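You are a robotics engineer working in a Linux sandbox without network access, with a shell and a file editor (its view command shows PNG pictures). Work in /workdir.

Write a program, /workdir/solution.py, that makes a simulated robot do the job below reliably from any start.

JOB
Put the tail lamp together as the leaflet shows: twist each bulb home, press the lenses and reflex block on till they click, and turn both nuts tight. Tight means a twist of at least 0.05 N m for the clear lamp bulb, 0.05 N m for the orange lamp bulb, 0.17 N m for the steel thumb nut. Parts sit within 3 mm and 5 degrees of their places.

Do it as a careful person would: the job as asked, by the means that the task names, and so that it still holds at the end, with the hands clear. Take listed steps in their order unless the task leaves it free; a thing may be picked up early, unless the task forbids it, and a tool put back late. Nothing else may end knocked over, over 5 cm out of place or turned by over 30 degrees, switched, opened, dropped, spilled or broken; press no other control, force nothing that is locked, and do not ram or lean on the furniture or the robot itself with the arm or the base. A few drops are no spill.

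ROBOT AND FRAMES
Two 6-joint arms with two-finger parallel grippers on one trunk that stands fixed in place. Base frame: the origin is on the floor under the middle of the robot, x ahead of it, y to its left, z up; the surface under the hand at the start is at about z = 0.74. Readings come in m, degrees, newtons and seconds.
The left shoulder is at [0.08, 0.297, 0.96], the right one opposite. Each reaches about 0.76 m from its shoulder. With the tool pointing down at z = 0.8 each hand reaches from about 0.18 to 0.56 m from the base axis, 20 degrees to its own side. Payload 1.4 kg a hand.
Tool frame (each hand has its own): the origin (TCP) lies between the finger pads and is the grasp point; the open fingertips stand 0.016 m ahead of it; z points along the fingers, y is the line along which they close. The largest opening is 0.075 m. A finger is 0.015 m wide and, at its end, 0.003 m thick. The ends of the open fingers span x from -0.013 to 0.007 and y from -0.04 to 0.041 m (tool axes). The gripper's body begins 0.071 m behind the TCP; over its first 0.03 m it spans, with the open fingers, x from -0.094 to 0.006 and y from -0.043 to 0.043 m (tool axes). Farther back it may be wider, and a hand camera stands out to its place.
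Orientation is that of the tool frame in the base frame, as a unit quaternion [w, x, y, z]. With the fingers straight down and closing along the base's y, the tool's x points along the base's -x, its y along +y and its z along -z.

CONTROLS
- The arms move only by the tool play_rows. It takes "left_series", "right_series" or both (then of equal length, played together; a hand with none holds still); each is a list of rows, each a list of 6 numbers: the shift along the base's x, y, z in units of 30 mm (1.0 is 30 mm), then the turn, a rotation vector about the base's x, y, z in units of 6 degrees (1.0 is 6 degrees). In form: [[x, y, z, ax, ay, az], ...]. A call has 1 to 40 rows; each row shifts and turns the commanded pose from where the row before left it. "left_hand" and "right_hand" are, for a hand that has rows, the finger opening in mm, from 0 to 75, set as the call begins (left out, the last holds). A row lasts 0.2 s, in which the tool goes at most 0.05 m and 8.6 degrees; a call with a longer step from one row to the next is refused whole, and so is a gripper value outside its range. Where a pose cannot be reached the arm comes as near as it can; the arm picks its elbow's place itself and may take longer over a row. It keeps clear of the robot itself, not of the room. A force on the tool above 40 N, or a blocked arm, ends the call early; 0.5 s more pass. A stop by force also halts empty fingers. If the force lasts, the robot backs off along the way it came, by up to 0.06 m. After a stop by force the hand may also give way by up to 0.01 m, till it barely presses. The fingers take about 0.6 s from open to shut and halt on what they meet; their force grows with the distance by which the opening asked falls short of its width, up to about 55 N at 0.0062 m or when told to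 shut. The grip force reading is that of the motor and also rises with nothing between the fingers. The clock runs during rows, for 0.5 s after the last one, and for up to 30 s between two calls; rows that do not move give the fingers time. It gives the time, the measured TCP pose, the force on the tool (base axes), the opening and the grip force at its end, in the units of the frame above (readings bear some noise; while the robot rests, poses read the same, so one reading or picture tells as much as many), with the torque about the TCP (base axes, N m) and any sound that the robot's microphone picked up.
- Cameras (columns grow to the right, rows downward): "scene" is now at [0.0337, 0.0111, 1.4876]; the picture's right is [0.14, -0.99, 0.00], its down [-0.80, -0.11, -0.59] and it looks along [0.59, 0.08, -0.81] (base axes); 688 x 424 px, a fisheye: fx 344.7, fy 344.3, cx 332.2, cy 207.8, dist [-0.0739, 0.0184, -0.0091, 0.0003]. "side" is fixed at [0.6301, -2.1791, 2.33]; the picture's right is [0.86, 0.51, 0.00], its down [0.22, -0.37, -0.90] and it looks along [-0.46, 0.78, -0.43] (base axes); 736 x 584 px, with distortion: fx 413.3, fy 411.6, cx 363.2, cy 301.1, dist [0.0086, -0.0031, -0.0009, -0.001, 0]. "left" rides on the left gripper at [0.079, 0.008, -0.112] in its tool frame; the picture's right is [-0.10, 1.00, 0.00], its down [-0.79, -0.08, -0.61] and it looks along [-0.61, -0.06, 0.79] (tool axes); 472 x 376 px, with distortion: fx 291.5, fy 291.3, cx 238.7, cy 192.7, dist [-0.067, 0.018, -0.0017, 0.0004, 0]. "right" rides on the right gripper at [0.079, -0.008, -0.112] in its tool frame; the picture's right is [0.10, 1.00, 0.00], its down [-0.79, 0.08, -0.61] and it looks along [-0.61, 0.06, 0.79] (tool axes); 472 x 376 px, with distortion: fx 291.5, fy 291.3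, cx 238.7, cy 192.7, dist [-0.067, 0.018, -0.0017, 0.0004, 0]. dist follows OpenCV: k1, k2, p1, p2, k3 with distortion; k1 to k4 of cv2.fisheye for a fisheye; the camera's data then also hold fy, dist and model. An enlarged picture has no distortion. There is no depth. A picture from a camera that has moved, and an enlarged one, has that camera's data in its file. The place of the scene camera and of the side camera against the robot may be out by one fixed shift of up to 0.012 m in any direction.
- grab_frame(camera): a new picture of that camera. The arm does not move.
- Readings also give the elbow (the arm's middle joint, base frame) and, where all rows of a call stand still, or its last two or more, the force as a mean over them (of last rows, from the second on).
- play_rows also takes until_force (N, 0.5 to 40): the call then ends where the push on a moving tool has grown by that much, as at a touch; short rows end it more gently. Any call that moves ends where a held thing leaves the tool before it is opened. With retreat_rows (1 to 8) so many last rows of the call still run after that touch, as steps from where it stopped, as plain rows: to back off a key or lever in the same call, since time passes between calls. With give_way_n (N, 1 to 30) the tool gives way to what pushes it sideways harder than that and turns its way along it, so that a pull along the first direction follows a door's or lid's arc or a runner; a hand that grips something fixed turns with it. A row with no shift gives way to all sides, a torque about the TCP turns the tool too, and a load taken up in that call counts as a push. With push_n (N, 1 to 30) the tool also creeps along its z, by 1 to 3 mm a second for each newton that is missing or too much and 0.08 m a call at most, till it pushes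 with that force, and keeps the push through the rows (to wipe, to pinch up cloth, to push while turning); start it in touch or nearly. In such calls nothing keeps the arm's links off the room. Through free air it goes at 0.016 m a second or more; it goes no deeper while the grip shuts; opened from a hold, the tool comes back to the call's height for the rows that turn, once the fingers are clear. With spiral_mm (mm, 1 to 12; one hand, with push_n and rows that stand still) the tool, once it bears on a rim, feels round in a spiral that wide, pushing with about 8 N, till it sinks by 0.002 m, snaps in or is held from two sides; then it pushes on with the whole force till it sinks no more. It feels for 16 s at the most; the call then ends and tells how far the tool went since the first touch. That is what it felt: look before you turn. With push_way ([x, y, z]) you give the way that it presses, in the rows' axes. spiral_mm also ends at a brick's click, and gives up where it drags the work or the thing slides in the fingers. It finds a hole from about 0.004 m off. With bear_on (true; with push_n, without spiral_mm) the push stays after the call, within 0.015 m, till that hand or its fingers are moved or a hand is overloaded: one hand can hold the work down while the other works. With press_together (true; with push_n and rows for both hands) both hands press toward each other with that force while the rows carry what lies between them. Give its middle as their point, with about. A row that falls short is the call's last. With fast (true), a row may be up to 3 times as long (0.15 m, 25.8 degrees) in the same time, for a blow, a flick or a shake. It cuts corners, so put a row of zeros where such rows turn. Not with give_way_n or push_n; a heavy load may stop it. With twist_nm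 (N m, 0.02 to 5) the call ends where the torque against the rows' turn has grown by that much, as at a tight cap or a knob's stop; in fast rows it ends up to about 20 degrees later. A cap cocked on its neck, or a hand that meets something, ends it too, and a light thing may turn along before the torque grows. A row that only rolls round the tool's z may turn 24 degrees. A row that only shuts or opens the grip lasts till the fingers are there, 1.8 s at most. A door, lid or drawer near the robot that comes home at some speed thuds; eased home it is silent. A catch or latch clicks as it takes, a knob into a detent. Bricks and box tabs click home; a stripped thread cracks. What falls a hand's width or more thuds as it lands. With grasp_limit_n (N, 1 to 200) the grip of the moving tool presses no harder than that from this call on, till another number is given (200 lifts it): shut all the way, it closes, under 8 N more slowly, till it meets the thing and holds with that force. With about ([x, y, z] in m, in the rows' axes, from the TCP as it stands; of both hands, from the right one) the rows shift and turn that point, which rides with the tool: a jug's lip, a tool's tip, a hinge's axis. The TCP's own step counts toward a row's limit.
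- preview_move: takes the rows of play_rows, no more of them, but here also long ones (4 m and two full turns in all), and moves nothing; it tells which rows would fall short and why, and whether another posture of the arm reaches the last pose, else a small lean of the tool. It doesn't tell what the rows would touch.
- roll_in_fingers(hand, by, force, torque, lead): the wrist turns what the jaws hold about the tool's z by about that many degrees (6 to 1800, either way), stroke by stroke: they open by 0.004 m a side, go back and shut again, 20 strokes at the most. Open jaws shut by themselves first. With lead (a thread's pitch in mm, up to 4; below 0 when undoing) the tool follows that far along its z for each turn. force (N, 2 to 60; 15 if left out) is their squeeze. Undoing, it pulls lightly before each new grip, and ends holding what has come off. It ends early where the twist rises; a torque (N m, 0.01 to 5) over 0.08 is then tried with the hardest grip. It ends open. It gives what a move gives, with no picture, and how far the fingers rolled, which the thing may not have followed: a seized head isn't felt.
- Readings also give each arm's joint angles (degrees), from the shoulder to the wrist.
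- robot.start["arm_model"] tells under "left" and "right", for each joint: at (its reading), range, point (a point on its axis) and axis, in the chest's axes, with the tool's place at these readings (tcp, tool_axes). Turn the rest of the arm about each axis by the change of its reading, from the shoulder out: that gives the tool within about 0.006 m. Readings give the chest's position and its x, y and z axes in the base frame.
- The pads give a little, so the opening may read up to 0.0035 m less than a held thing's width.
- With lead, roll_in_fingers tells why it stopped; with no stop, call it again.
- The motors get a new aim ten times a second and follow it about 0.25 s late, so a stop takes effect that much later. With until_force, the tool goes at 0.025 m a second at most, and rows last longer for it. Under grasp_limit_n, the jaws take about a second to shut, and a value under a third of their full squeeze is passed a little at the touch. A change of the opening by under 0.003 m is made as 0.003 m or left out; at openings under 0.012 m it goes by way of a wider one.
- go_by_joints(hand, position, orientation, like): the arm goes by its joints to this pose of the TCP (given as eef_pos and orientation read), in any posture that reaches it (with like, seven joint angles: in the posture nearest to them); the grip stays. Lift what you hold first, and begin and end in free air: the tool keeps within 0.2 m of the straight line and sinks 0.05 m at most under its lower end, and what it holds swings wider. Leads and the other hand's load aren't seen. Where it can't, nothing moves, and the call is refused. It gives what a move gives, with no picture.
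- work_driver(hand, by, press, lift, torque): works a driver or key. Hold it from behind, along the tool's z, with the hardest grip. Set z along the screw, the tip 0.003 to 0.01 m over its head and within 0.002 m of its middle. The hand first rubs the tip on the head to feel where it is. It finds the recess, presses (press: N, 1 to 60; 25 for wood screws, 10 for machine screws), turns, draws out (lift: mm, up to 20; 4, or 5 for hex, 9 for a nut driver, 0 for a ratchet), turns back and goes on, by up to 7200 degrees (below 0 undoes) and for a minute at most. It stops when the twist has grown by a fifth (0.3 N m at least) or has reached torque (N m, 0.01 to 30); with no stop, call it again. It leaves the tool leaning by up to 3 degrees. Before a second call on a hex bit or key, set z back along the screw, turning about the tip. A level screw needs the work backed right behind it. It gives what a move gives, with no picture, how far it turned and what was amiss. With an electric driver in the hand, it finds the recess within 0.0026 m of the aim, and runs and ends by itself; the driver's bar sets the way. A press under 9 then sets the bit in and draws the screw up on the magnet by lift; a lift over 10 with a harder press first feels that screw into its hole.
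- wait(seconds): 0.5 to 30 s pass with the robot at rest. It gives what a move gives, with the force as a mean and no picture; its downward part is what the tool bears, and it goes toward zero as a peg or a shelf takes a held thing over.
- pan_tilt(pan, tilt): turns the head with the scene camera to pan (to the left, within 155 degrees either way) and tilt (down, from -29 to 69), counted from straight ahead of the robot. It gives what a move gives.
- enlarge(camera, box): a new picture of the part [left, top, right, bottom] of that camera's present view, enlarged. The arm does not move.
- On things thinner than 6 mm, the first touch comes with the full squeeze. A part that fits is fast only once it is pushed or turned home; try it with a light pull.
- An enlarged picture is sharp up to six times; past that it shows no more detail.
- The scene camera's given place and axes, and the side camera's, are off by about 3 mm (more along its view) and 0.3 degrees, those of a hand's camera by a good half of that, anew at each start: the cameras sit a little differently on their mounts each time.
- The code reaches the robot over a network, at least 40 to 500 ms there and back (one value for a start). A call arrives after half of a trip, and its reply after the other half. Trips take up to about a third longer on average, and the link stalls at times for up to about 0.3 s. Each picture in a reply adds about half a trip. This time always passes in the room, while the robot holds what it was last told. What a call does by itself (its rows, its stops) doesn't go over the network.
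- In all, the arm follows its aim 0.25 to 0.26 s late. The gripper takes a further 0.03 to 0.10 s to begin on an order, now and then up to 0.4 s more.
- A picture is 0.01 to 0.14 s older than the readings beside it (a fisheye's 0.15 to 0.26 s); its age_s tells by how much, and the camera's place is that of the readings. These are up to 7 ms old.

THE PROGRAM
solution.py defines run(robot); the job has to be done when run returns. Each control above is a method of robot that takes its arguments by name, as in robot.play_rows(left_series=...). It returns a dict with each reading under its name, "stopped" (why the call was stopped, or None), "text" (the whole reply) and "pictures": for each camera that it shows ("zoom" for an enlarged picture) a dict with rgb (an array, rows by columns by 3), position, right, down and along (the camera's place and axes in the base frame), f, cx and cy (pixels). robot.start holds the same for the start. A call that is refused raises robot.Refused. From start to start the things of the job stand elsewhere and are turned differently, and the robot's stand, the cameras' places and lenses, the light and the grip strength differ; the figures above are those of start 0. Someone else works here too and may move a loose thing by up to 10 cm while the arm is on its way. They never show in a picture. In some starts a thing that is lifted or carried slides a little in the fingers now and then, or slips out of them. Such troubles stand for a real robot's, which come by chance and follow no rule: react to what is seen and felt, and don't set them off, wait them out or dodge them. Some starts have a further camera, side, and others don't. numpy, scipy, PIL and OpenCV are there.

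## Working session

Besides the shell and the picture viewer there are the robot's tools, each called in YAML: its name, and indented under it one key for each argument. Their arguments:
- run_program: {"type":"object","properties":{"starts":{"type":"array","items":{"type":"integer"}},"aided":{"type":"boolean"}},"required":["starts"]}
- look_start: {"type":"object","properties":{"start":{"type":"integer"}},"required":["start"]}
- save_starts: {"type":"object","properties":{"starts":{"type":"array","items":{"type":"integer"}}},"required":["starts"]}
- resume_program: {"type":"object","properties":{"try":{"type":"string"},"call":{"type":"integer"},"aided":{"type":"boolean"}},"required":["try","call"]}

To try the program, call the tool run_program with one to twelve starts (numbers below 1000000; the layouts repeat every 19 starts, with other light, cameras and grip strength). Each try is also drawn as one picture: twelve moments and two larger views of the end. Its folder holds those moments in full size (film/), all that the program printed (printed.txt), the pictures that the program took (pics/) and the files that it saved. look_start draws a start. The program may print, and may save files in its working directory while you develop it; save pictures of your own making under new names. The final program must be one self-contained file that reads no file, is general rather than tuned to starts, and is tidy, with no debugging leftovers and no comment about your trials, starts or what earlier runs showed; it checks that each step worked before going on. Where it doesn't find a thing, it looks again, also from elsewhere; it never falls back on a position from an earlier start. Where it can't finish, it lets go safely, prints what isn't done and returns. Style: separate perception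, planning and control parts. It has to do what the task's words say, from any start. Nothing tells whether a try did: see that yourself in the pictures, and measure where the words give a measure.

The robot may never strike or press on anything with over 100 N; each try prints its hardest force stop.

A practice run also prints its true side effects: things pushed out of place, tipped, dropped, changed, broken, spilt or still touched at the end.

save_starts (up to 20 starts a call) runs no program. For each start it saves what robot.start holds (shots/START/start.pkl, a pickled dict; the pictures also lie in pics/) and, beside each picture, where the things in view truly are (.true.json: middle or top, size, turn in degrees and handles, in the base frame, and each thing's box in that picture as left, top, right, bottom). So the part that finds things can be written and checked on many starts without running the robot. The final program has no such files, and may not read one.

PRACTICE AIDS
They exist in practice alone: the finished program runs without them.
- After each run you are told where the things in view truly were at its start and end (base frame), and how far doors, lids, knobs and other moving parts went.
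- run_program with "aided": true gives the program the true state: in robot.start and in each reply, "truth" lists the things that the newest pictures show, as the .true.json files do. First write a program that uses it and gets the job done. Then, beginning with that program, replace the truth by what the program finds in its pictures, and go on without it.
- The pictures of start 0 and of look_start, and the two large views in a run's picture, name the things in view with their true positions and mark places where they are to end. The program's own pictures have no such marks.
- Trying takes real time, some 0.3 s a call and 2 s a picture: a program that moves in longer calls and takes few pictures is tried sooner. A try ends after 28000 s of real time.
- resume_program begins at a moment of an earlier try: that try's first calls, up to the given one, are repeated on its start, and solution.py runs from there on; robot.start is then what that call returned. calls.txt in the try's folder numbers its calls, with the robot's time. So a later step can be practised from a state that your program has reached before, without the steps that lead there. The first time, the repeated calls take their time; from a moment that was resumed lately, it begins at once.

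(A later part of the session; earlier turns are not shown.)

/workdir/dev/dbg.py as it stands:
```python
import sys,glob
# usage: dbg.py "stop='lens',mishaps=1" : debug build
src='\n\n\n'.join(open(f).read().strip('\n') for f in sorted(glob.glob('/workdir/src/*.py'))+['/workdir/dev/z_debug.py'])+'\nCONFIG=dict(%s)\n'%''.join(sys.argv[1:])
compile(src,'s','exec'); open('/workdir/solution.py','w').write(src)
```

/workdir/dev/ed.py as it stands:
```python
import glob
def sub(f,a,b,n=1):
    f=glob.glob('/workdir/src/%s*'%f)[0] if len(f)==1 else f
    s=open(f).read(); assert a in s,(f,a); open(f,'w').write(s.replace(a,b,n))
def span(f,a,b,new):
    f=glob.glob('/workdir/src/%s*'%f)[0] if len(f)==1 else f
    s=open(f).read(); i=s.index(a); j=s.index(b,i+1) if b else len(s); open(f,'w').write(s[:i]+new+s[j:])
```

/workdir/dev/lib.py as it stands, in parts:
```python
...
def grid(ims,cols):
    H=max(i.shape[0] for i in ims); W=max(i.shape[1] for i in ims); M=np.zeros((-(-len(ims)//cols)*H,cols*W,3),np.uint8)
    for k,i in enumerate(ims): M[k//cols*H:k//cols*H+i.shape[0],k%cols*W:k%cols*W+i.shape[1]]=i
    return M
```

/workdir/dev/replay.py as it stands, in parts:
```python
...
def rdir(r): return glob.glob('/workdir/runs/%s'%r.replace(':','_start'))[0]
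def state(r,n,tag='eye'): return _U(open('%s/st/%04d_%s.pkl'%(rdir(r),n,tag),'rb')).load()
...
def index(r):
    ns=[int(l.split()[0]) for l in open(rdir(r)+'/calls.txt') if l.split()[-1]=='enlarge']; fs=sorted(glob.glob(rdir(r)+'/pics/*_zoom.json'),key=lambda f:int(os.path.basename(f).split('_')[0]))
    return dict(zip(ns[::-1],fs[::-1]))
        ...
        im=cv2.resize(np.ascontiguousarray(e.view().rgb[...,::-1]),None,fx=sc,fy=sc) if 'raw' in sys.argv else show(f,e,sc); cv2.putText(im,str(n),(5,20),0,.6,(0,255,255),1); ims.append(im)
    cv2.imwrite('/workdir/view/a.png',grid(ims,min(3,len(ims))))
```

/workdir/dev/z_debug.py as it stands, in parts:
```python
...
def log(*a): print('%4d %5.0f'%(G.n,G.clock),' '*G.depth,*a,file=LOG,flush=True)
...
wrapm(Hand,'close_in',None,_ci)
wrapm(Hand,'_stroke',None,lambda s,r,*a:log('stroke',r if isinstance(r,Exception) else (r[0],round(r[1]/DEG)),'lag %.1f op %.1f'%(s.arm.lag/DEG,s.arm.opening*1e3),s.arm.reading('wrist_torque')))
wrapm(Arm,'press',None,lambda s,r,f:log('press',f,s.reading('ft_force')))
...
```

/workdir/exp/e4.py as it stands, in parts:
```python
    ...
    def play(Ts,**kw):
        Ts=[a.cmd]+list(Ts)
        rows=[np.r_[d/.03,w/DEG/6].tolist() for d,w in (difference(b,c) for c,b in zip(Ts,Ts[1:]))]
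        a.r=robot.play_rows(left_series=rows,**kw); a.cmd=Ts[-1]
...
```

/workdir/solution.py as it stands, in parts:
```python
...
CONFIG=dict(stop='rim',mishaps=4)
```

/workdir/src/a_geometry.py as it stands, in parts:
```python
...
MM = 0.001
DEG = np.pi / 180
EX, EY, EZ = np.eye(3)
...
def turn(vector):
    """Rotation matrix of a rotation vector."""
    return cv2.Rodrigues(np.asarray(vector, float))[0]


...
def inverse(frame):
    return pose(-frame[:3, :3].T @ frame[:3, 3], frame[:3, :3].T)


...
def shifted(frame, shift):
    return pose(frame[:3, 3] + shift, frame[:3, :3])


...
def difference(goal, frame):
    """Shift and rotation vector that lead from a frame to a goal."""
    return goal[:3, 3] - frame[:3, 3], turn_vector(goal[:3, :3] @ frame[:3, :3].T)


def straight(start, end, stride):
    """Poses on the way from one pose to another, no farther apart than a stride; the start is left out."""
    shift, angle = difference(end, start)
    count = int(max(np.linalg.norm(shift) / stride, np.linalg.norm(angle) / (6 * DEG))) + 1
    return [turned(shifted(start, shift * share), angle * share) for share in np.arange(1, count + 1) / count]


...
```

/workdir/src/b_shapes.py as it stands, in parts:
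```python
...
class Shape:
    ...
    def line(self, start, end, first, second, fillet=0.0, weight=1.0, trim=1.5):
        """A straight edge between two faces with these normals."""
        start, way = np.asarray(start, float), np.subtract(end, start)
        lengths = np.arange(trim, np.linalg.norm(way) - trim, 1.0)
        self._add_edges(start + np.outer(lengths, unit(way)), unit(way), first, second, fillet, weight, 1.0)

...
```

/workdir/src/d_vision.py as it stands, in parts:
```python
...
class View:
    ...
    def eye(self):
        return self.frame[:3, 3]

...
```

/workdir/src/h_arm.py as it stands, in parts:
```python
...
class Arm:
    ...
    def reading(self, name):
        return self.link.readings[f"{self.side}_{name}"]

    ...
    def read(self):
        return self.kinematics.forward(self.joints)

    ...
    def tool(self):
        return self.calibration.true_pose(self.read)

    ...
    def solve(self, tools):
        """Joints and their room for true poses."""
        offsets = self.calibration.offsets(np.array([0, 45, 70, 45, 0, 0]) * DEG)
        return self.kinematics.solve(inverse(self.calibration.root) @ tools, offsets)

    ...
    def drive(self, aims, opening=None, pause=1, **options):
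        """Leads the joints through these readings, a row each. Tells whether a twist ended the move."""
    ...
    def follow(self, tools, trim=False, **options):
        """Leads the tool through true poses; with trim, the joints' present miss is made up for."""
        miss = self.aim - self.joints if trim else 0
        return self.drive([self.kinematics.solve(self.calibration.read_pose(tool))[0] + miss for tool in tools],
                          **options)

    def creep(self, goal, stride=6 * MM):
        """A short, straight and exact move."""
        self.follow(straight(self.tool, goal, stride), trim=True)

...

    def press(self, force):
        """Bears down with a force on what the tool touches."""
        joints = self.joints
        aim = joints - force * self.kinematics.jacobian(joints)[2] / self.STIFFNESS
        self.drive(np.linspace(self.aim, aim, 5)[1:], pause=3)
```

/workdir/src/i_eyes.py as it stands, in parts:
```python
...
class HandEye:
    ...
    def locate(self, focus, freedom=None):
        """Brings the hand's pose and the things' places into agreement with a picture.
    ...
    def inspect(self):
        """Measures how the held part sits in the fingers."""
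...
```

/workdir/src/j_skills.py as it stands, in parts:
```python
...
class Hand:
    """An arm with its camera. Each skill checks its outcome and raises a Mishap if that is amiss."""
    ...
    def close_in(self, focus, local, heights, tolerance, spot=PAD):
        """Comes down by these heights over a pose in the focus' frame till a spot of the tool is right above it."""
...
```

```bash
cd /workdir && cat > dev/lg <<'E'
#!/bin/bash
# usage: lg run:start from to [grep]
awk -v a=$2 -v b=$3 '$1>=a && $1<=b' /workdir/runs/${1/:/_start}/log.txt | grep -E "${4:-.}" | sed -E 's/^ *([0-9]+) +[0-9]+/\1/; s/ +/ /g; s/\[ /[/g; s/ \]/]/g' | cut -c1-${W:-170}
E
chmod +x dev/lg; dev/lg 025:19 95 204 'inspect|close_in'; echo; dev/lg 025:19 595 712 'inspect|close_in|press|!!'
```

```text
95 inspect reflector x1 sup 0.91 [-0.2 -0. -1.] [-0.1 -0.3 0.] op 48.4 T[-216. -157. 37.] tilt 0 est[-217. -155. 37.9] 
98 inspect reflector x1 sup 0.87 [0.2 -0. -0.3] [0.1 0.1 -0.] op 48.4 T[-50. 0. 64.] tilt 1 est[-51.4 -0.7 64.7] 
102 close_in -> [-0.1 -0.5 35.] [-0.5 0.1 -0.6]
105 inspect reflector x1 sup 0.91 [0.1 0. -0.1] [-0.1 0.2 0.] op 48.4 T[-47. 0. 43.] tilt 0 est[-48.3 0.1 43.] 
117 close_in -> [0.3 -0.1 34.] [-0.5 0.1 -0.5]
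120 inspect reflector x1 sup 0.91 [-0. -0. 0.] [-0. 0.2 0.] op 48.4 T[-47. 1. 44.] tilt 1 est[-47.9 0.4 43.3] 
128 close_in -> [-0. 0.1 34.5] [-0.3 -0.5 0.1]
131 inspect reflector x1 sup 0.89 [0. 0. 0.] [-0. 0.2 0.] op 48.4 T[-47. 1. 44.] tilt 0 est[-47.6 1. 44.] 
143 close_in -> [0.1 -0.3 32.4] [-0.1 -0.2 0.4]
146 inspect reflector x1 sup 0.91 [-0. 0. -0.] [-0. -0. 0.] op 48.4 T[-47. 0. 43.] tilt 0 est[-48.3 -0.4 43.] 
158 close_in -> [-0.3 0.4 33.5] [-0.1 0. 0.4]
161 inspect reflector x1 sup 0.89 [0. -0. 0.] [-0. 0. -0.] op 48.4 T[-46. 3. 44.] tilt 0 est[-46.7 2.8 44.3] 
173 close_in -> [0.4 -0.7 33.1] [0. 0.2 -0.1]
176 inspect reflector x1 sup 0.91 [-0.2 0. 0.1] [-0. 0. 0.] op 48.4 T[-47. 0. 43.] tilt 0 est[-48.3 -0.1 42.8] 
186 close_in -> [-0.2 0.2 33.] [-0. 0.1 0.2]
189 inspect reflector x1 sup 0.92 [0. 0. -0.] [-0. 0. 0.] op 48.4 T[-48. 1. 43.] tilt 0 est[-49.2 0.3 42.6] 
199 close_in -> [-0.1 -0. 33.7] [-0. 0.5 0.2]
202 inspect reflector x1 sup 0.91 [-0. -0. 0.] [0. -0. -0.] op 48.4 T[-46. 0. 44.] tilt 1 est[-46.7 -0.4 44.2] 

596 inspect lens x1 sup 0.91 [0.2 0. -0.2] [-0.1 0.1 -0.] op 57.5 T[80.7 -1.2 89.] tilt 1 est[80.7 -0.4 87.3] 
606 close_in -> [-0.5 -0. 43.2] [-0.4 -0.2 -0.3]
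609 inspect lens x1 sup 0.90 [0.1 -0. -0.3] [0.1 -0. -0.] op 57.5 T[80.9 -2.2 62.] tilt 1 est[80.6 -1.1 60.8] 
611 close_in -> [0.3 0. 21.6] [-0.6 0. -0.4]
614 inspect lens x1 sup 0.94 [-0.7 -0. -0.] [-0.1 1.6 -0.] op 57.5 T[79.5 0.7 45.] tilt 1 est[79.2 2.4 44.5] 
620 close_in -> [-0.3 0.4 20.7] [0.2 -0.4 -0.3]
623 inspect lens x1 sup 0.88 [0. -0. -0.1] [0. 0. 0.] op 57.5 T[79.8 -1.3 45.] tilt 1 est[79.6 0.1 44.9] 
635 close_in -> [-1. 0.6 17.4] [0. -0.3 -0.]
638 inspect lens x1 sup 0.91 [-0.1 0.1 0.1] [-0.1 0. -0.2] op 57.5 T[80.7 -1.2 45.] tilt 1 est[80.5 1.2 44.7] 
650 close_in -> [-0.9 -0.6 18.2] [-0.2 -0.2 -0.1]
653 inspect lens x1 sup 0.87 [0.2 0. -0.1] [-0. 0.1 0.1] op 57.5 T[79.9 -2.3 45.] tilt 1 est[79.6 -0.5 44.8] 
665 close_in -> [0.4 -0.5 18.2] [-0.1 -0.4 -0.3]
668 inspect lens x1 sup 0.87 [0. 0. 0.] [0. -0. 0.] op 57.5 T[80.4 1.8 47.] tilt 1 est[79.9 3. 47.] 
680 close_in -> [0.4 -0.6 20.1] [0.1 -0.2 -0.1]
683 inspect lens x1 sup 0.88 [-0. -0. -0.] [0. 0. 0.] op 57.5 T[79.9 -2.3 45.] tilt 1 est[79.9 -0.5 44.6] 
695 close_in -> [1.8 0.1 19.7] [0.3 -0.2 0.1]
698 inspect lens x1 sup 0.88 [0. -0. 0.] [0.1 -0. -0.] op 57.5 T[79.8 -1.3 42.] tilt 1 est[79.8 0.7 42.1] 
705 close_in -> [-0.4 -0.3 5.5] [0.4 -0.2 -0.4]
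707 press 12 [-1.4, -0.8, 11.7]
708 !! snap []
708 press 20 [0.1, 1.0, 20.0]
709 press 0 [-3.1, -0.8, 0.8]
```

```bash
cd /workdir && python - <<'E'
exec(open('/workdir/dev/ed.py').read())
span('h','    def press(self, force)',None,'''    def push(self, joints, spot, forces, **options):
        """With the joints stopped at these angles, exerts these forces, a row each, with a spot of the tool."""
        jacobian = self.kinematics.jacobian(joints)
        jacobian = jacobian[:3] + np.cross(jacobian[3:].T, self.tool[:3, :3] @ spot).T
        self.drive(joints + forces @ jacobian / self.STIFFNESS, **options)

    def press(self, force):
        """Bears down with a force on what the tool touches."""
        joints = self.joints
        aim = joints - force * self.kinematics.jacobian(joints)[2] / self.STIFFNESS
        self.drive(np.linspace(self.aim, aim, 5)[1:], pause=3)
''')
s=open('dev/dbg.py').read()
s=s.replace("+['/workdir/dev/z_debug.py'])","+['/workdir/dev/z_debug.py']+sys.argv[2:])").replace("%''.join(sys.argv[1:])","%sys.argv[1]+\"CONFIG.update(CONFIG.get('per',{}).get(int(os.getcwd().split('start')[-1].split('_')[0]),{}))\\n\"")
open('dev/dbg.py','w').write(s)
E
cat > exp/f1.py <<'E'
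def _pm(self,base,local,mouth,depth):
    arm=self.arm
    if arm.held.kind=='lens' and mouth>.03: return
    B=turn(-EZ*arm.joints[0])
    def err(): return B@((arm.tool@arm.grip-base.frame@local)[:3,3]-EZ*mouth)*1e3
    for N in (1.5,3.):
      for r,a in [(0,0)]+[(r,a) for r in (1.2,2.4) for a in range(4)]:
        off=B.T@[r*np.cos(a*np.pi/2),r*np.sin(a*np.pi/2),0]*MM
        aim=shifted(local,off@base.frame[:3,:3])@inverse(arm.grip); p0=base.frame
        self.close_in(base,aim,mouth+np.array([5,3.5,2.5,2])*MM,.7*MM,arm.grip[:3,3]); e0=err()
        miss=(base.frame@aim@arm.grip-arm.tool@arm.grip)[:3,3]
        arm.creep(shifted(arm.tool,miss+EZ*(mouth-1*MM)),2*MM); q=arm.aim
        arm.push(q,arm.grip[:3,3],np.outer([.33,.67,1],-EZ*N)); self.eye.locate(base); e1=err(); e2=''
        if e1[2]>-2.2:
            t=np.arange(1,33); l=.75*np.minimum(t/26,(32-t)/4).clip(0,1)
            arm.push(q,arm.grip[:3,3],N*np.stack([l*np.cos(t*np.pi/4),l*np.sin(t*np.pi/4),-np.ones(32)],1)); self.eye.locate(base); e2=err()
        arm.follow(straight(arm.tool,shifted(arm.tool,EZ*(.008-err()[2]*MM)),.005)); self.eye.locate(base); g=arm.grip; self.eye.inspect()
        log('TRIAL',N,r,a,e0,e1,e2,'slip %.1f'%(np.linalg.norm(difference(g,arm.grip)[1])/DEG))
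    raise _Stop
Hand._pass_mouth=_pm
E
python dev/dbg.py "mishaps=3,per={20:dict(skip=['reflector','bulb']),21:dict(skip=['reflector']),24:dict(skip=['reflector','bulb','lens','block','rim'])}" exp/f1.py
```

```text
(no output)
```

run_program:
  starts: [19,20,21,24]
  aided: true

```text
start 19: the program ran to its end; ended at 369 s after 287 calls; force stops 0; side effects: tl reflector is still touched; picture: runs/026_start19/film.png
truly, at the start (base frame, m): lamp back plate middle [0.54, 0.065, 0.758], turned -90.0 degrees; lamp reflector middle [0.374, 0.387, 0.751], turned -94.0 degrees; lamp reflector middle [0.382, 0.281, 0.751], turned 2.0 degrees; lamp reflector middle [0.58, 0.351, 0.751], turned 130.0 degrees; lamp reflector middle [0.343, 0.119, 0.751], turned -39.0 degrees; lamp rim middle [0.659, 0.056, 0.746], turned -82.0 degrees; clear lamp bulb middle [0.438, -0.174, 0.751], turned -147.0 degrees; orange lamp bulb middle [0.38, 0.033, 0.751], turned -90.0 degrees; clear lamp bulb middle [0.69, 0.289, 0.751], turned 56.0 degrees; clear lamp bulb middle [0.452, 0.425, 0.751], turned 146.0 degrees; red lens middle [0.418, -0.258, 0.769], turned 64.0 degrees; orange lens middle [0.538, -0.288, 0.769], turned 67.0 degrees; clear lens middle [0.522, -0.169, 0.769], turned 79.0 degrees; red lens middle [0.648, -0.198, 0.769], turned -168.0 degrees; red reflex block middle [0.389, -0.07, 0.753], turned -144.0 degrees; steel thumb nut middle [0.512, 0.292, 0.748], turned -28.0 degrees
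truly, at the end (base frame, m): lamp back plate middle [0.535, 0.067, 0.758], turned -88.0 degrees; lamp reflector middle [0.374, 0.387, 0.751], turned -94.0 degrees; lamp reflector middle [0.382, 0.281, 0.751], turned 2.0 degrees; lamp reflector middle [0.58, 0.351, 0.751], turned 130.0 degrees; lamp reflector middle [0.532, 0.176, 0.786], turned -19.0 degrees; lamp rim middle [0.659, 0.056, 0.746], turned -82.0 degrees; clear lamp bulb middle [0.438, -0.174, 0.751], turned -147.0 degrees; orange lamp bulb middle [0.38, 0.033, 0.751], turned -90.0 degrees; clear lamp bulb middle [0.69, 0.289, 0.751], turned 56.0 degrees; clear lamp bulb middle [0.452, 0.425, 0.751], turned 146.0 degrees; red lens middle [0.418, -0.258, 0.769], turned 64.0 degrees; orange lens middle [0.538, -0.288, 0.769], turned 67.0 degrees; clear lens middle [0.522, -0.169, 0.769], turned 79.0 degrees; red lens middle [0.648, -0.198, 0.769], turned -168.0 degrees; red reflex block middle [0.389, -0.07, 0.753], turned -144.0 degrees; steel thumb nut middle [0.512, 0.292, 0.748], turned -28.0 degrees

start 20: the program ran to its end; ended at 365 s after 285 calls; force stops 0; side effects: tl lens is still touched; picture: runs/026_start20/film.png
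truly, at the start (base frame, m): lamp back plate middle [0.532, -0.021, 0.758], turned -90.0 degrees; lamp reflector middle [0.373, 0.093, 0.751], turned -57.0 degrees; lamp reflector middle [0.419, 0.292, 0.751], turned 114.0 degrees; lamp reflector middle [0.672, 0.253, 0.751], turned 114.0 degrees; lamp rim middle [0.638, 0.011, 0.746], turned -93.0 degrees; clear lamp bulb middle [0.451, -0.212, 0.751], turned 155.0 degrees; orange lamp bulb middle [0.371, -0.205, 0.751], turned -162.0 degrees; clear lamp bulb middle [0.376, 0.198, 0.751], turned -174.0 degrees; clear lamp bulb middle [0.503, 0.285, 0.751], turned -98.0 degrees; red lens middle [0.604, -0.344, 0.769], turned -19.0 degrees; orange lens middle [0.456, -0.29, 0.769], turned -86.0 degrees; clear lens middle [0.446, -0.416, 0.769], turned 56.0 degrees; red lens middle [0.659, -0.254, 0.769], turned 102.0 degrees; red reflex block middle [0.402, -0.092, 0.753], turned 118.0 degrees; steel thumb nut middle [0.538, 0.224, 0.748], turned -67.0 degrees; steel thumb nut middle [0.464, 0.231, 0.748], turned -175.0 degrees
truly, at the end (base frame, m): lamp back plate middle [0.53, -0.021, 0.758], turned -90.0 degrees; lamp reflector middle [0.373, 0.093, 0.751], turned -57.0 degrees; lamp reflector middle [0.419, 0.292, 0.751], turned 114.0 degrees; lamp reflector middle [0.672, 0.253, 0.751], turned 114.0 degrees; lamp reflector middle [0.687, 0.399, 0.751], turned 96.0 degrees; lamp rim middle [0.638, 0.011, 0.746], turned -93.0 degrees; clear lamp bulb middle [0.451, -0.212, 0.751], turned 155.0 degrees; orange lamp bulb middle [0.371, -0.205, 0.751], turned -162.0 degrees; clear lamp bulb middle [0.376, 0.198, 0.751], turned -174.0 degrees; clear lamp bulb middle [0.503, 0.285, 0.751], turned -98.0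 degrees; red lens middle [0.529, -0.102, 0.79], turned 1.0 degrees; orange lens middle [0.456, -0.29, 0.769], turned -86.0 degrees; red lens middle [0.659, -0.254, 0.769], turned 102.0 degrees; red reflex block middle [0.402, -0.092, 0.753], turned 118.0 degrees; steel thumb nut middle [0.538, 0.224, 0.748], turned -67.0 degrees; steel thumb nut middle [0.464, 0.231, 0.748], turned -175.0 degrees

start 21: the program ran to its end; ended at 486 s after 315 calls; force stops 0; side effects: tl bulb is still touched; picture: runs/026_start21/film.png
truly, at the start (base frame, m): lamp back plate middle [0.545, -0.119, 0.758], turned -89.0 degrees; lamp reflector middle [0.657, 0.176, 0.751], turned 0.0 degrees; lamp reflector middle [0.389, 0.147, 0.751], turned 49.0 degrees; lamp reflector middle [0.58, 0.21, 0.751], turned 64.0 degrees; lamp reflector middle [0.44, 0.242, 0.751], turned 97.0 degrees; lamp rim middle [0.643, -0.134, 0.746], turned -90.0 degrees; clear lamp bulb middle [0.358, -0.284, 0.751], turned -131.0 degrees; orange lamp bulb middle [0.469, -0.085, 0.751], turned 128.0 degrees; clear lamp bulb middle [0.353, -0.066, 0.751], turned -142.0 degrees; clear lamp bulb middle [0.371, -0.15, 0.751], turned -65.0 degrees; red lens middle [0.504, -0.399, 0.769], turned -27.0 degrees; orange lens middle [0.445, -0.227, 0.769], turned -151.0 degrees; clear lens middle [0.41, -0.424, 0.769], turned 116.0 degrees; red lens middle [0.602, -0.416, 0.769], turned -174.0 degrees; red reflex block middle [0.438, -0.319, 0.753], turned 60.0 degrees; steel thumb nut middle [0.572, 0.322, 0.748], turned -30.0 degrees
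truly, at the end (base frame, m): lamp back plate middle [0.543, -0.12, 0.758], turned -89.0 degrees; lamp reflector middle [0.657, 0.176, 0.751], turned 0.0 degrees; lamp reflector middle [0.389, 0.147, 0.751], turned 49.0 degrees; lamp reflector middle [0.58, 0.21, 0.751], turned 64.0 degrees; lamp reflector middle [0.44, 0.242, 0.751], turned 97.0 degrees; lamp rim middle [0.643, -0.134, 0.746], turned -90.0 degrees; clear lamp bulb middle [0.358, -0.284, 0.751], turned -131.0 degrees; orange lamp bulb middle [0.543, -0.072, 0.803], turned -160.0 degrees; clear lamp bulb middle [0.353, -0.066, 0.751], turned -142.0 degrees; clear lamp bulb middle [0.371, -0.15, 0.751], turned -65.0 degrees; red lens middle [0.504, -0.399, 0.769], turned -27.0 degrees; orange lens middle [0.445, -0.227, 0.769], turned -151.0 degrees; red reflex block middle [0.438, -0.319, 0.753], turned 60.0 degrees; steel thumb nut middle [0.572, 0.322, 0.748], turned -30.0 degrees; steel thumb nut middle [0.719, 0.236, 0.748], turned 179.0 degrees; leaflet middle [0.824, -0.013, 0.873], turned -96.0 degrees

start 24: the program ran to its end; ended at 253 s after 181 calls; force stops 0; side effects: none; picture: runs/026_start24/film.png
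truly, at the start (base frame, m): lamp back plate middle [0.543, 0.058, 0.758], turned -92.0 degrees; lamp reflector middle [0.423, 0.367, 0.751], turned -100.0 degrees; lamp reflector middle [0.374, 0.24, 0.751], turned -98.0 degrees; lamp reflector middle [0.566, 0.383, 0.751], turned 176.0 degrees; lamp reflector middle [0.668, 0.443, 0.751], turned -16.0 degrees; lamp rim middle [0.677, 0.058, 0.746], turned -97.0 degrees; clear lamp bulb middle [0.679, 0.315, 0.751], turned 139.0 degrees; orange lamp bulb middle [0.454, 0.238, 0.751], turned -90.0 degrees; clear lamp bulb middle [0.43, -0.03, 0.751], turned 146.0 degrees; clear lamp bulb middle [0.368, 0.153, 0.751], turned 162.0 degrees; orange lens middle [0.46, -0.183, 0.769], turned -96.0 degrees; clear lens middle [0.436, -0.315, 0.769], turned 92.0 degrees; red lens middle [0.645, -0.407, 0.769], turned 4.0 degrees; red reflex block middle [0.431, -0.105, 0.753], turned 106.0 degrees; steel thumb nut middle [0.498, 0.382, 0.748], turned 48.0 degrees
truly, at the end (base frame, m): lamp back plate middle [0.519, 0.122, 0.758], turned -84.0 degrees; lamp reflector middle [0.423, 0.367, 0.751], turned -100.0 degrees; lamp reflector middle [0.374, 0.24, 0.751], turned -98.0 degrees; lamp reflector middle [0.566, 0.383, 0.751], turned 176.0 degrees; lamp reflector middle [0.668, 0.443, 0.751], turned -16.0 degrees; lamp rim middle [0.677, 0.058, 0.746], turned -97.0 degrees; clear lamp bulb middle [0.679, 0.315, 0.751], turned 139.0 degrees; orange lamp bulb middle [0.436, 0.213, 0.751], turned -142.0 degrees; clear lamp bulb middle [0.43, -0.03, 0.751], turned 146.0 degrees; clear lamp bulb middle [0.368, 0.153, 0.751], turned 162.0 degrees; red lens middle [0.627, -0.278, 0.769], turned -115.0 degrees; orange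 lens middle [0.46, -0.183, 0.769], turned -96.0 degrees; clear lens middle [0.436, -0.315, 0.769], turned 92.0 degrees; red lens middle [0.645, -0.407, 0.769], turned 4.0 degrees; red reflex block middle [0.431, -0.105, 0.753], turned 106.0 degrees; steel thumb nut middle [0.572, 0.317, 0.75], turned 52.0 degrees
Mishap: a pose is out of reach.
Mishap: the nut slipped out of the fingers.
```

```bash
cd /workdir && for s in 19 20 21 24; do dev/lg 026:$s 0 999 'TRIAL|PICK|MISH|Trace' | sed 's/TRIAL//'; done
```

```text
31 PICK left grey reflector [354.3 126.5 751.3] lean 20 > 20 STOP reflector cost 3.4 q [-31. 26.6 126.4 7.1 0.8 -2.3]
61  1.5 0 0 [2. 0.3 4.1] [-1.5 0.6 -4.8] slip 0.2
71  1.5 1.2 0 [1.2 0.1 6.5] [2.1 0.1 1.6] [-1.5 0.4 -6.4] slip 0.2
87  1.5 1.2 1 [-0. 1.4 1.3] [0.6 1.2 0.7] [-1.2 0.9 -5.1] slip 0.0
99  1.5 1.2 2 [-1.4 0.3 3.1] [-1.2 0.1 -4.8] slip 0.0
115  1.5 1.2 3 [0.9 -1.3 2.] [0.4 -0.9 0.6] [-1.2 -0.1 -6.] slip 0.1
131  1.5 2.4 0 [2.7 0.1 3.3] [2.5 0.2 1.7] [7. 0.1 1.9] slip 0.3
147  1.5 2.4 1 [-0.6 2. 1.4] [0.1 1.5 0.3] [-1.3 0.5 -5.4] slip 0.1
159  1.5 2.4 2 [-2. 0.3 1.6] [-1.4 0.4 -2.7] slip 0.2
175  1.5 2.4 3 [-0.9 -2.1 1.7] [0.5 -2.2 1.6] [-1.1 0.8 -5.5] slip 0.1
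189  3.0 0 0 [-1.1 0. 0.9] [-1.1 -0.1 -4.1] slip 0.1
199  3.0 1.2 0 [0.9 0.1 2.6] [-1.3 0.1 -6.8] slip 0.0
211  3.0 1.2 1 [-0.6 1.2 2.3] [-1.3 0.7 -11.5] slip 0.0
225  3.0 1.2 2 [-0.8 -0.5 2.3] [-1.2 0.2 -8.6] slip 0.0
239  3.0 1.2 3 [-0.4 -0.9 0.5] [-1.3 -0. -5.9] slip 0.1
249  3.0 2.4 0 [2.9 0.2 6.] [2.5 0.2 1.8] [5.6 0.1 1.8] slip 0.2
265  3.0 2.4 1 [0.5 2.4 1.8] [0.3 2.1 1.1] [-1.3 0.3 -9.6] slip 0.1
275  3.0 2.4 2 [-1.8 0.4 6.4] [-4. 0.2 1.9] [-1.2 0.5 -7.2] slip 0.0
287  3.0 2.4 3 [-0.3 -3. 3.9] [-1.2 -3. 1.9] [5.8 -2.7 1.9] slip 0.2
31 PICK right red lens [617.5 -339. 768.9] lean 30 > 30 TAIL lens cost 4.0 q [-2.8 53.3 70.8 27.2 -8.4 15.]
61  1.5 0 0 [1.6 0.5 3.9] [0.5 -0.3 -2.9] slip 0.1
75  1.5 1.2 0 [3. 0.5 5.5] [0.7 -0.3 -3.4] slip 0.1
89  1.5 1.2 1 [-0.5 0.8 0.3] [0.3 0.7 -0.6] [0.5 -0.3 -2.7] slip 0.1
97  1.5 1.2 2 [-1.1 0.2 4.] [-0.5 0.3 0.1] [0.2 -0.2 -1.] slip 0.1
109  1.5 1.2 3 [-0.1 -1. 2.7] [0.3 -0.3 -1.4] [0.4 -0.3 -3.3] slip 1.2
123  1.5 2.4 0 [2.8 -0.4 1.] [1.9 -0.6 -1.] [0.8 -0.3 -3.2] slip 0.2
135  1.5 2.4 1 [-0.5 2.3 3.3] [-0. 1.9 0.6] [0.4 0.5 -0.8] slip 0.6
151  1.5 2.4 2 [-1.2 -0.5 1.7] [-2.5 -0.5 1.5] [0.1 -0.4 -0.3] slip 0.1
167  1.5 2.4 3 [0.5 -1.8 2.3] [1.1 -0.7 -1.8] [1.2 -0.8 -1.7] slip 0.5
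177  3.0 0 0 [0.5 -0.1 4.9] [1.5 -0.7 -0.3] [1.7 -0.7 -2.9] slip 0.9
187  3.0 1.2 0 [1.3 -0. 5.] [1.3 0.8 1.8] [1.9 -1. -1.9] slip 0.1
197  3.0 1.2 1 [-0.4 1.6 4.8] [1.7 0.4 1.2] [1.9 -0.9 -2.1] slip 1.4
213  3.0 1.2 2 [-2.7 1.2 1.8] [0.9 -1.8 -1.1] [0.9 -1.1 -1.7] slip 0.1
225  3.0 1.2 3 [-0.1 -1.6 3.1] [0.8 -0.8 -2.] [0.8 -0.5 -3.6] slip 0.4
239  3.0 2.4 0 [2.7 -0. 2.1] [1.2 -0.7 -3.3] slip 0.2
255  3.0 2.4 1 [0.5 2.5 3.1] [0.5 2.5 1.4] [0.7 -0.5 -3.7] slip 0.4
271  3.0 2.4 2 [-1.8 0.3 1.9] [-1.9 0.1 1.5] [0.7 -1.1 -1.4] slip 0.2
285  3.0 2.4 3 [1.1 -2.3 2.7] [0.8 -0.7 -2.3] slip 0.1
31 PICK right orange bulb [479. -94.7 751.4] lean 10 > 10 [411.8 -519.6] cost 8.2 q [26.1 55.9 72.3 42.9 -4.6 27.9]
51 PICK right orange bulb [402.1 -534.6 751.4] lean -35 > 45 TURN bulb cost 4.8 q [-53.9 61.7 77. 57.5 31.5 61.2]
85  1.5 0 0 [0.6 0.9 1.3] [0.2 -0.2 -1.5] [0.3 0. -5.] slip 1.3
99  1.5 1.2 0 [-0.2 0. -0.4] [0.6 0. -4.1] slip 1.3
115  1.5 1.2 1 [-0.1 1.4 0.6] [0.5 1.2 -0.5] [0.7 -0.5 -1.] slip 1.1
131  1.5 1.2 2 [-2.4 -0.9 1.2] [-0.3 -0.6 -0.3] [0.3 0.2 -1.1] slip 0.4
141  1.5 1.2 3 [-0.1 -1. 5.7] [1. -1. -0.6] [0.7 0. -3.1] slip 0.9
153  1.5 2.4 0 [2.2 -0.3 3.7] [2.7 1. 0.3] [0.6 0.2 -5.5] slip 0.3
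165  1.5 2.4 1 [-0.3 2.8 1.9] [0. 1.3 -0.2] [0.2 0.3 -0.7] slip 0.7
181  1.5 2.4 2 [-2.8 -0.1 2.1] [-1.9 -0.1 0.5] [-1.6 1.1 0.4] slip 0.4
197  1.5 2.4 3 [-0.4 -1.8 0.4] [0.1 -1.8 0.3] [0.3 -0.4 -0.4] slip 6.6
211  3.0 0 0 [-0.1 0. 2.2] [-0.2 0. -0.7] [-3.1 -0.6 -6.2] slip 6.5
225  3.0 1.2 0 [0.9 0.1 3.] [0.2 -0.2 -3.1] slip 0.8
237  3.0 1.2 1 [-0.2 1.1 4.3] [-1. 0.4 0.2] [0.9 0.3 -1.5] slip 0.2
253  3.0 1.2 2 [-2.2 -0.1 0.8] [-0.2 -0.2 -0.4] [0.8 0.2 -1.5] slip 4.3
267  3.0 1.2 3 [-0.7 -1. 1.1] [-2.6 -0.7 -5.3] slip 4.9
283  3.0 2.4 0 [4.4 -0. 2.2] [4.2 -0.1 1.] [1.2 -1.3 -0.3] slip 0.5
293  3.0 2.4 1 [0.2 1.8 6.3] [-1.2 2.4 0.8] [-0.9 3.4 0.7] slip 1.6
303  3.0 2.4 2 [-2.5 -0.3 6.5] [-1.1 0. 0.1] [-0.1 0.1 -0.9] slip 1.4
315  3.0 2.4 3 [-0. -2.1 3.9] [0.2 -1.4 -0.3] [0.6 -0. -5.3] slip 1.0
31 PICK left grey nut [508.6 384.7 747.8] lean 15 > 15 left nut cost 3.4 q [10.8 48.6 86.6 29.8 -0.2 0.7]
59  1.5 0 0 [-1.2 1.1 0.2] [-1.2 -0.3 -5.9] slip 2.4
75  1.5 1.2 0 [1.9 0. 2.9] [3. -0. 1.4] [4.8 0.5 1.3] slip 0.4
89  1.5 1.2 1 [-0.1 0.9 2.7] [1. 0.9 1.6] [4.6 7. -2.] slip 0.0
103  1.5 1.2 2 [-1.1 -1. 1.9] [-2.6 -0.1 -5.1] slip 1.7
117  1.5 1.2 3 [-1.4 -0.3 -5.3] [-1.2 -0.4 -5.3] slip 1.5
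122 MISHAP a pose is out of reach
138 PICK left grey nut [609.4 301.5 747.8] lean 30 > 30 left nut cost 4.0 q [2.5 61.3 66.6 27. -15.1 28.3]
156 MISHAP the nut slipped out of the fingers
169 PICK left grey nut [580.3 321.4 747.8] lean 25 > 25 left nut cost 3.9 q [-1.3 61.2 65.4 38.5 19.5 -49.2]
181 MISHAP the fingers missed the nut
```

```bash
cd /workdir && cat > dev/t.py <<'E'
exec(open('/workdir/dev/replay.py').read().split("if __name__")[0])
np.set_printoptions(precision=2)
r='026:19'; R=[]
for p in sorted(glob.glob(rdir(r)+'/st/*_eye.pkl')):
    n=int(os.path.basename(p)[:4]); f,e,a,k=state(r,n); A=e.arm; K=A.kinematics; m=A.mirror
    y,s,_,el,pi,sw,ro=A.reading('joint angles'); R.append((n,np.array([-m*y,s,el,pi,m*(sw-90),-m*ro]),K.solve(A.measured)[0]/DEG,K.solve(A.command)[0]/DEG,A.aim/DEG,A.reading('ft_force')))
print(np.std([x[1]-x[2] for x in R],0))
for p,x in zip(R,R[1:]):
    if 44<x[0]<86 and x[0]-p[0]>1: print(x[0],'daim',(x[4]-p[4])[1:4],'dcmd',(x[3]-p[3])[1:4],'dq',(x[1]-p[1])[1:4],'cmd-q',(x[3]-x[1])[1:4],x[5])
E
python dev/t.py
```

```text
[0.04 0.05 0.1  0.08 0.06 0.06]
45 daim [ 27.67 -55.71  28.17] dcmd [ 28.12 -55.66  28.12] dq [ 28.  -55.9  28.6] cmd-q [ 0.02 -0.24 -0.05] [-6.6, 1.9, -0.8]
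48 daim [ 1.43  1.49 -2.94] dcmd [ 1.88  1.54 -2.99] dq [ 1.2  1.7 -3. ] cmd-q [ 0.69 -0.4  -0.03] [0.7, -0.5, 0.8]
50 daim [ 0.31 -0.23 -0.09] dcmd [ 0.31 -0.33 -0.09] dq [ 0.4 -0.1  0. ] cmd-q [ 0.61 -0.63 -0.12] [-1.5, 0.4, 0.0]
52 daim [ 0.42 -0.98  0.55] dcmd [ 0.42 -0.98  0.65] dq [ 0.5 -0.8  0. ] cmd-q [ 0.53 -0.81  0.53] [-6.7, 1.2, 1.0]
54 daim [-0.31  0.6  -0.29] dcmd [-1.21  0.7  -0.39] dq [-0.3 -0.2  0.3] cmd-q [-0.39  0.1  -0.16] [1.2, 0.2, -1.9]
57 daim [ 0.46  1.62 -1.03] dcmd [ 1.36  1.62 -0.93] dq [ 0.3  1.6 -1.5] cmd-q [0.67 0.12 0.4 ] [0.7, -0.8, 0.7]
59 daim [-1.35 -0.91  1.61] dcmd [-2.25 -1.01  1.61] dq [-0.9 -0.5  1.6] cmd-q [-0.68 -0.39  0.41] [-0.3, 0.0, -1.4]
62 daim [ 0.8  -1.75  0.94] dcmd [ 1.7  -1.75  0.94] dq [ 0.5 -1.4  0.7] cmd-q [ 0.52 -0.74  0.65] [-1.8, 0.9, 0.7]
65 daim [ 1.15  0.9  -1.02] dcmd [ 1.15  1.   -1.02] dq [ 0.8 -0.2 -0.3] cmd-q [ 0.87  0.46 -0.06] [-3.2, 0.9, 3.3]
67 daim [-0. -0. -0.] dcmd [-0. -0. -0.] dq [ 0.4  0.9 -0.9] cmd-q [ 0.47 -0.44  0.84] [1.9, -0.9, 0.3]
69 daim [-1.22 -0.66  1.57] dcmd [-2.12 -0.76  1.57] dq [-1.4 -0.6  2. ] cmd-q [-0.25 -0.6   0.41] [-0.1, -0.1, -0.7]
72 daim [-0.31  1.06 -1.68] dcmd [-0.31  1.16 -1.78] dq [-0.2  0.6 -1.3] cmd-q [-0.36 -0.04 -0.07] [2.3, -0.1, -0.1]
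74 daim [ 0.02  0.72 -0.76] dcmd [ 0.92  0.72 -0.76] dq [ 0.1  0.6 -0.5] cmd-q [ 0.47  0.09 -0.32] [0.5, -0.7, 0.1]
76 daim [ 0.19 -0.18 -0.02] dcmd [ 0.19 -0.28 -0.02] dq [ 0.2  0.  -0.1] cmd-q [ 0.46 -0.19 -0.24] [-1.7, 0.4, 0.7]
78 daim [ 0.13 -0.31  0.18] dcmd [ 0.13 -0.31  0.28] dq [ 0.2 -0.2  0. ] cmd-q [ 0.39 -0.3   0.04] [-2.1, 0.4, -0.1]
81 daim [ 0.71  0.47 -0.14] dcmd [ 0.71  0.57 -0.14] dq [ 0.2 -0.3  0.2] cmd-q [ 0.9   0.57 -0.3 ] [-0.6, 0.5, 2.2]
83 daim [-0. -0. -0.] dcmd [-0. -0. -0.] dq [ 0.3  0.8 -1.1] cmd-q [ 0.6  -0.23  0.8 ] [-1.2, 0.0, 0.7]
85 daim [-1.35 -0.6   1.41] dcmd [-2.25 -0.7   1.41] dq [-1.3 -0.7  2.1] cmd-q [-0.35 -0.23  0.11] [-3.9, 1.9, -0.5]
```

```bash
cd /workdir && cat > dev/play.py <<'E'
exec(open('/workdir/dev/replay.py').read().split("if __name__")[0])
np.set_printoptions(precision=2); D=[]
for d in sorted(sum([glob.glob('runs/%s*'%a) for a in sys.argv[1:]],[])):
    r=os.path.basename(d); L=[l.split() for l in open(d+'/log.txt')]; ns=[]
    for i,w in enumerate(L):
        if w[2:3]==['close_in']:
            j=i-1
            while L[j][2]=='locate': ns.append(int(L[j][0])); j-=1
    for n in ns:
        try: A=state(r,n-1)[1].arm; P=state(r,n-3)[1].arm
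        except FileNotFoundError: continue
        K=A.kinematics; s=lambda T:K.solve(T)[0]/DEG
        if A.side==P.side: D.append((r+A.side,s(A.command)-s(P.measured),s(A.command)-s(A.measured),s(P.command)-s(P.measured),s(A.measured),(A.aim-P.aim)/DEG,(A.joints-P.joints)/DEG,K.jacobian(A.joints).T@np.r_[A.reading('ft_force'),A.reading('wrist_torque')]))
pickle.dump(D,open('data/play.pkl','wb'))
X=np.array([d[1] for d in D]); Y=np.array([d[2] for d in D]); names=sorted(set(d[0] for d in D)); col=np.random.default_rng(1).integers(0,220,(len(names),3)); ims=[]
for j in range(6):
    im=np.full((300,480,3),255,np.uint8)
    for g in np.arange(-2,2.1,.5): cv2.line(im,(int(240+g*110),0),(int(240+g*110),300),(225,)*3 if g else (150,)*3); cv2.line(im,(0,int(150+g*110)),(480,int(150+g*110)),(225,)*3 if g else (150,)*3)
    for d in D: cv2.circle(im,(int(240+np.clip(d[1][j],-2.1,2.1)*110),int(150-d[2][j]*110)),2,col[names.index(d[0])].tolist(),-1)
    ims.append(im)
cv2.imwrite('view/a.png',grid(ims,3)); print(len(D))
E
python dev/play.py 025 026
```

```text
884
```

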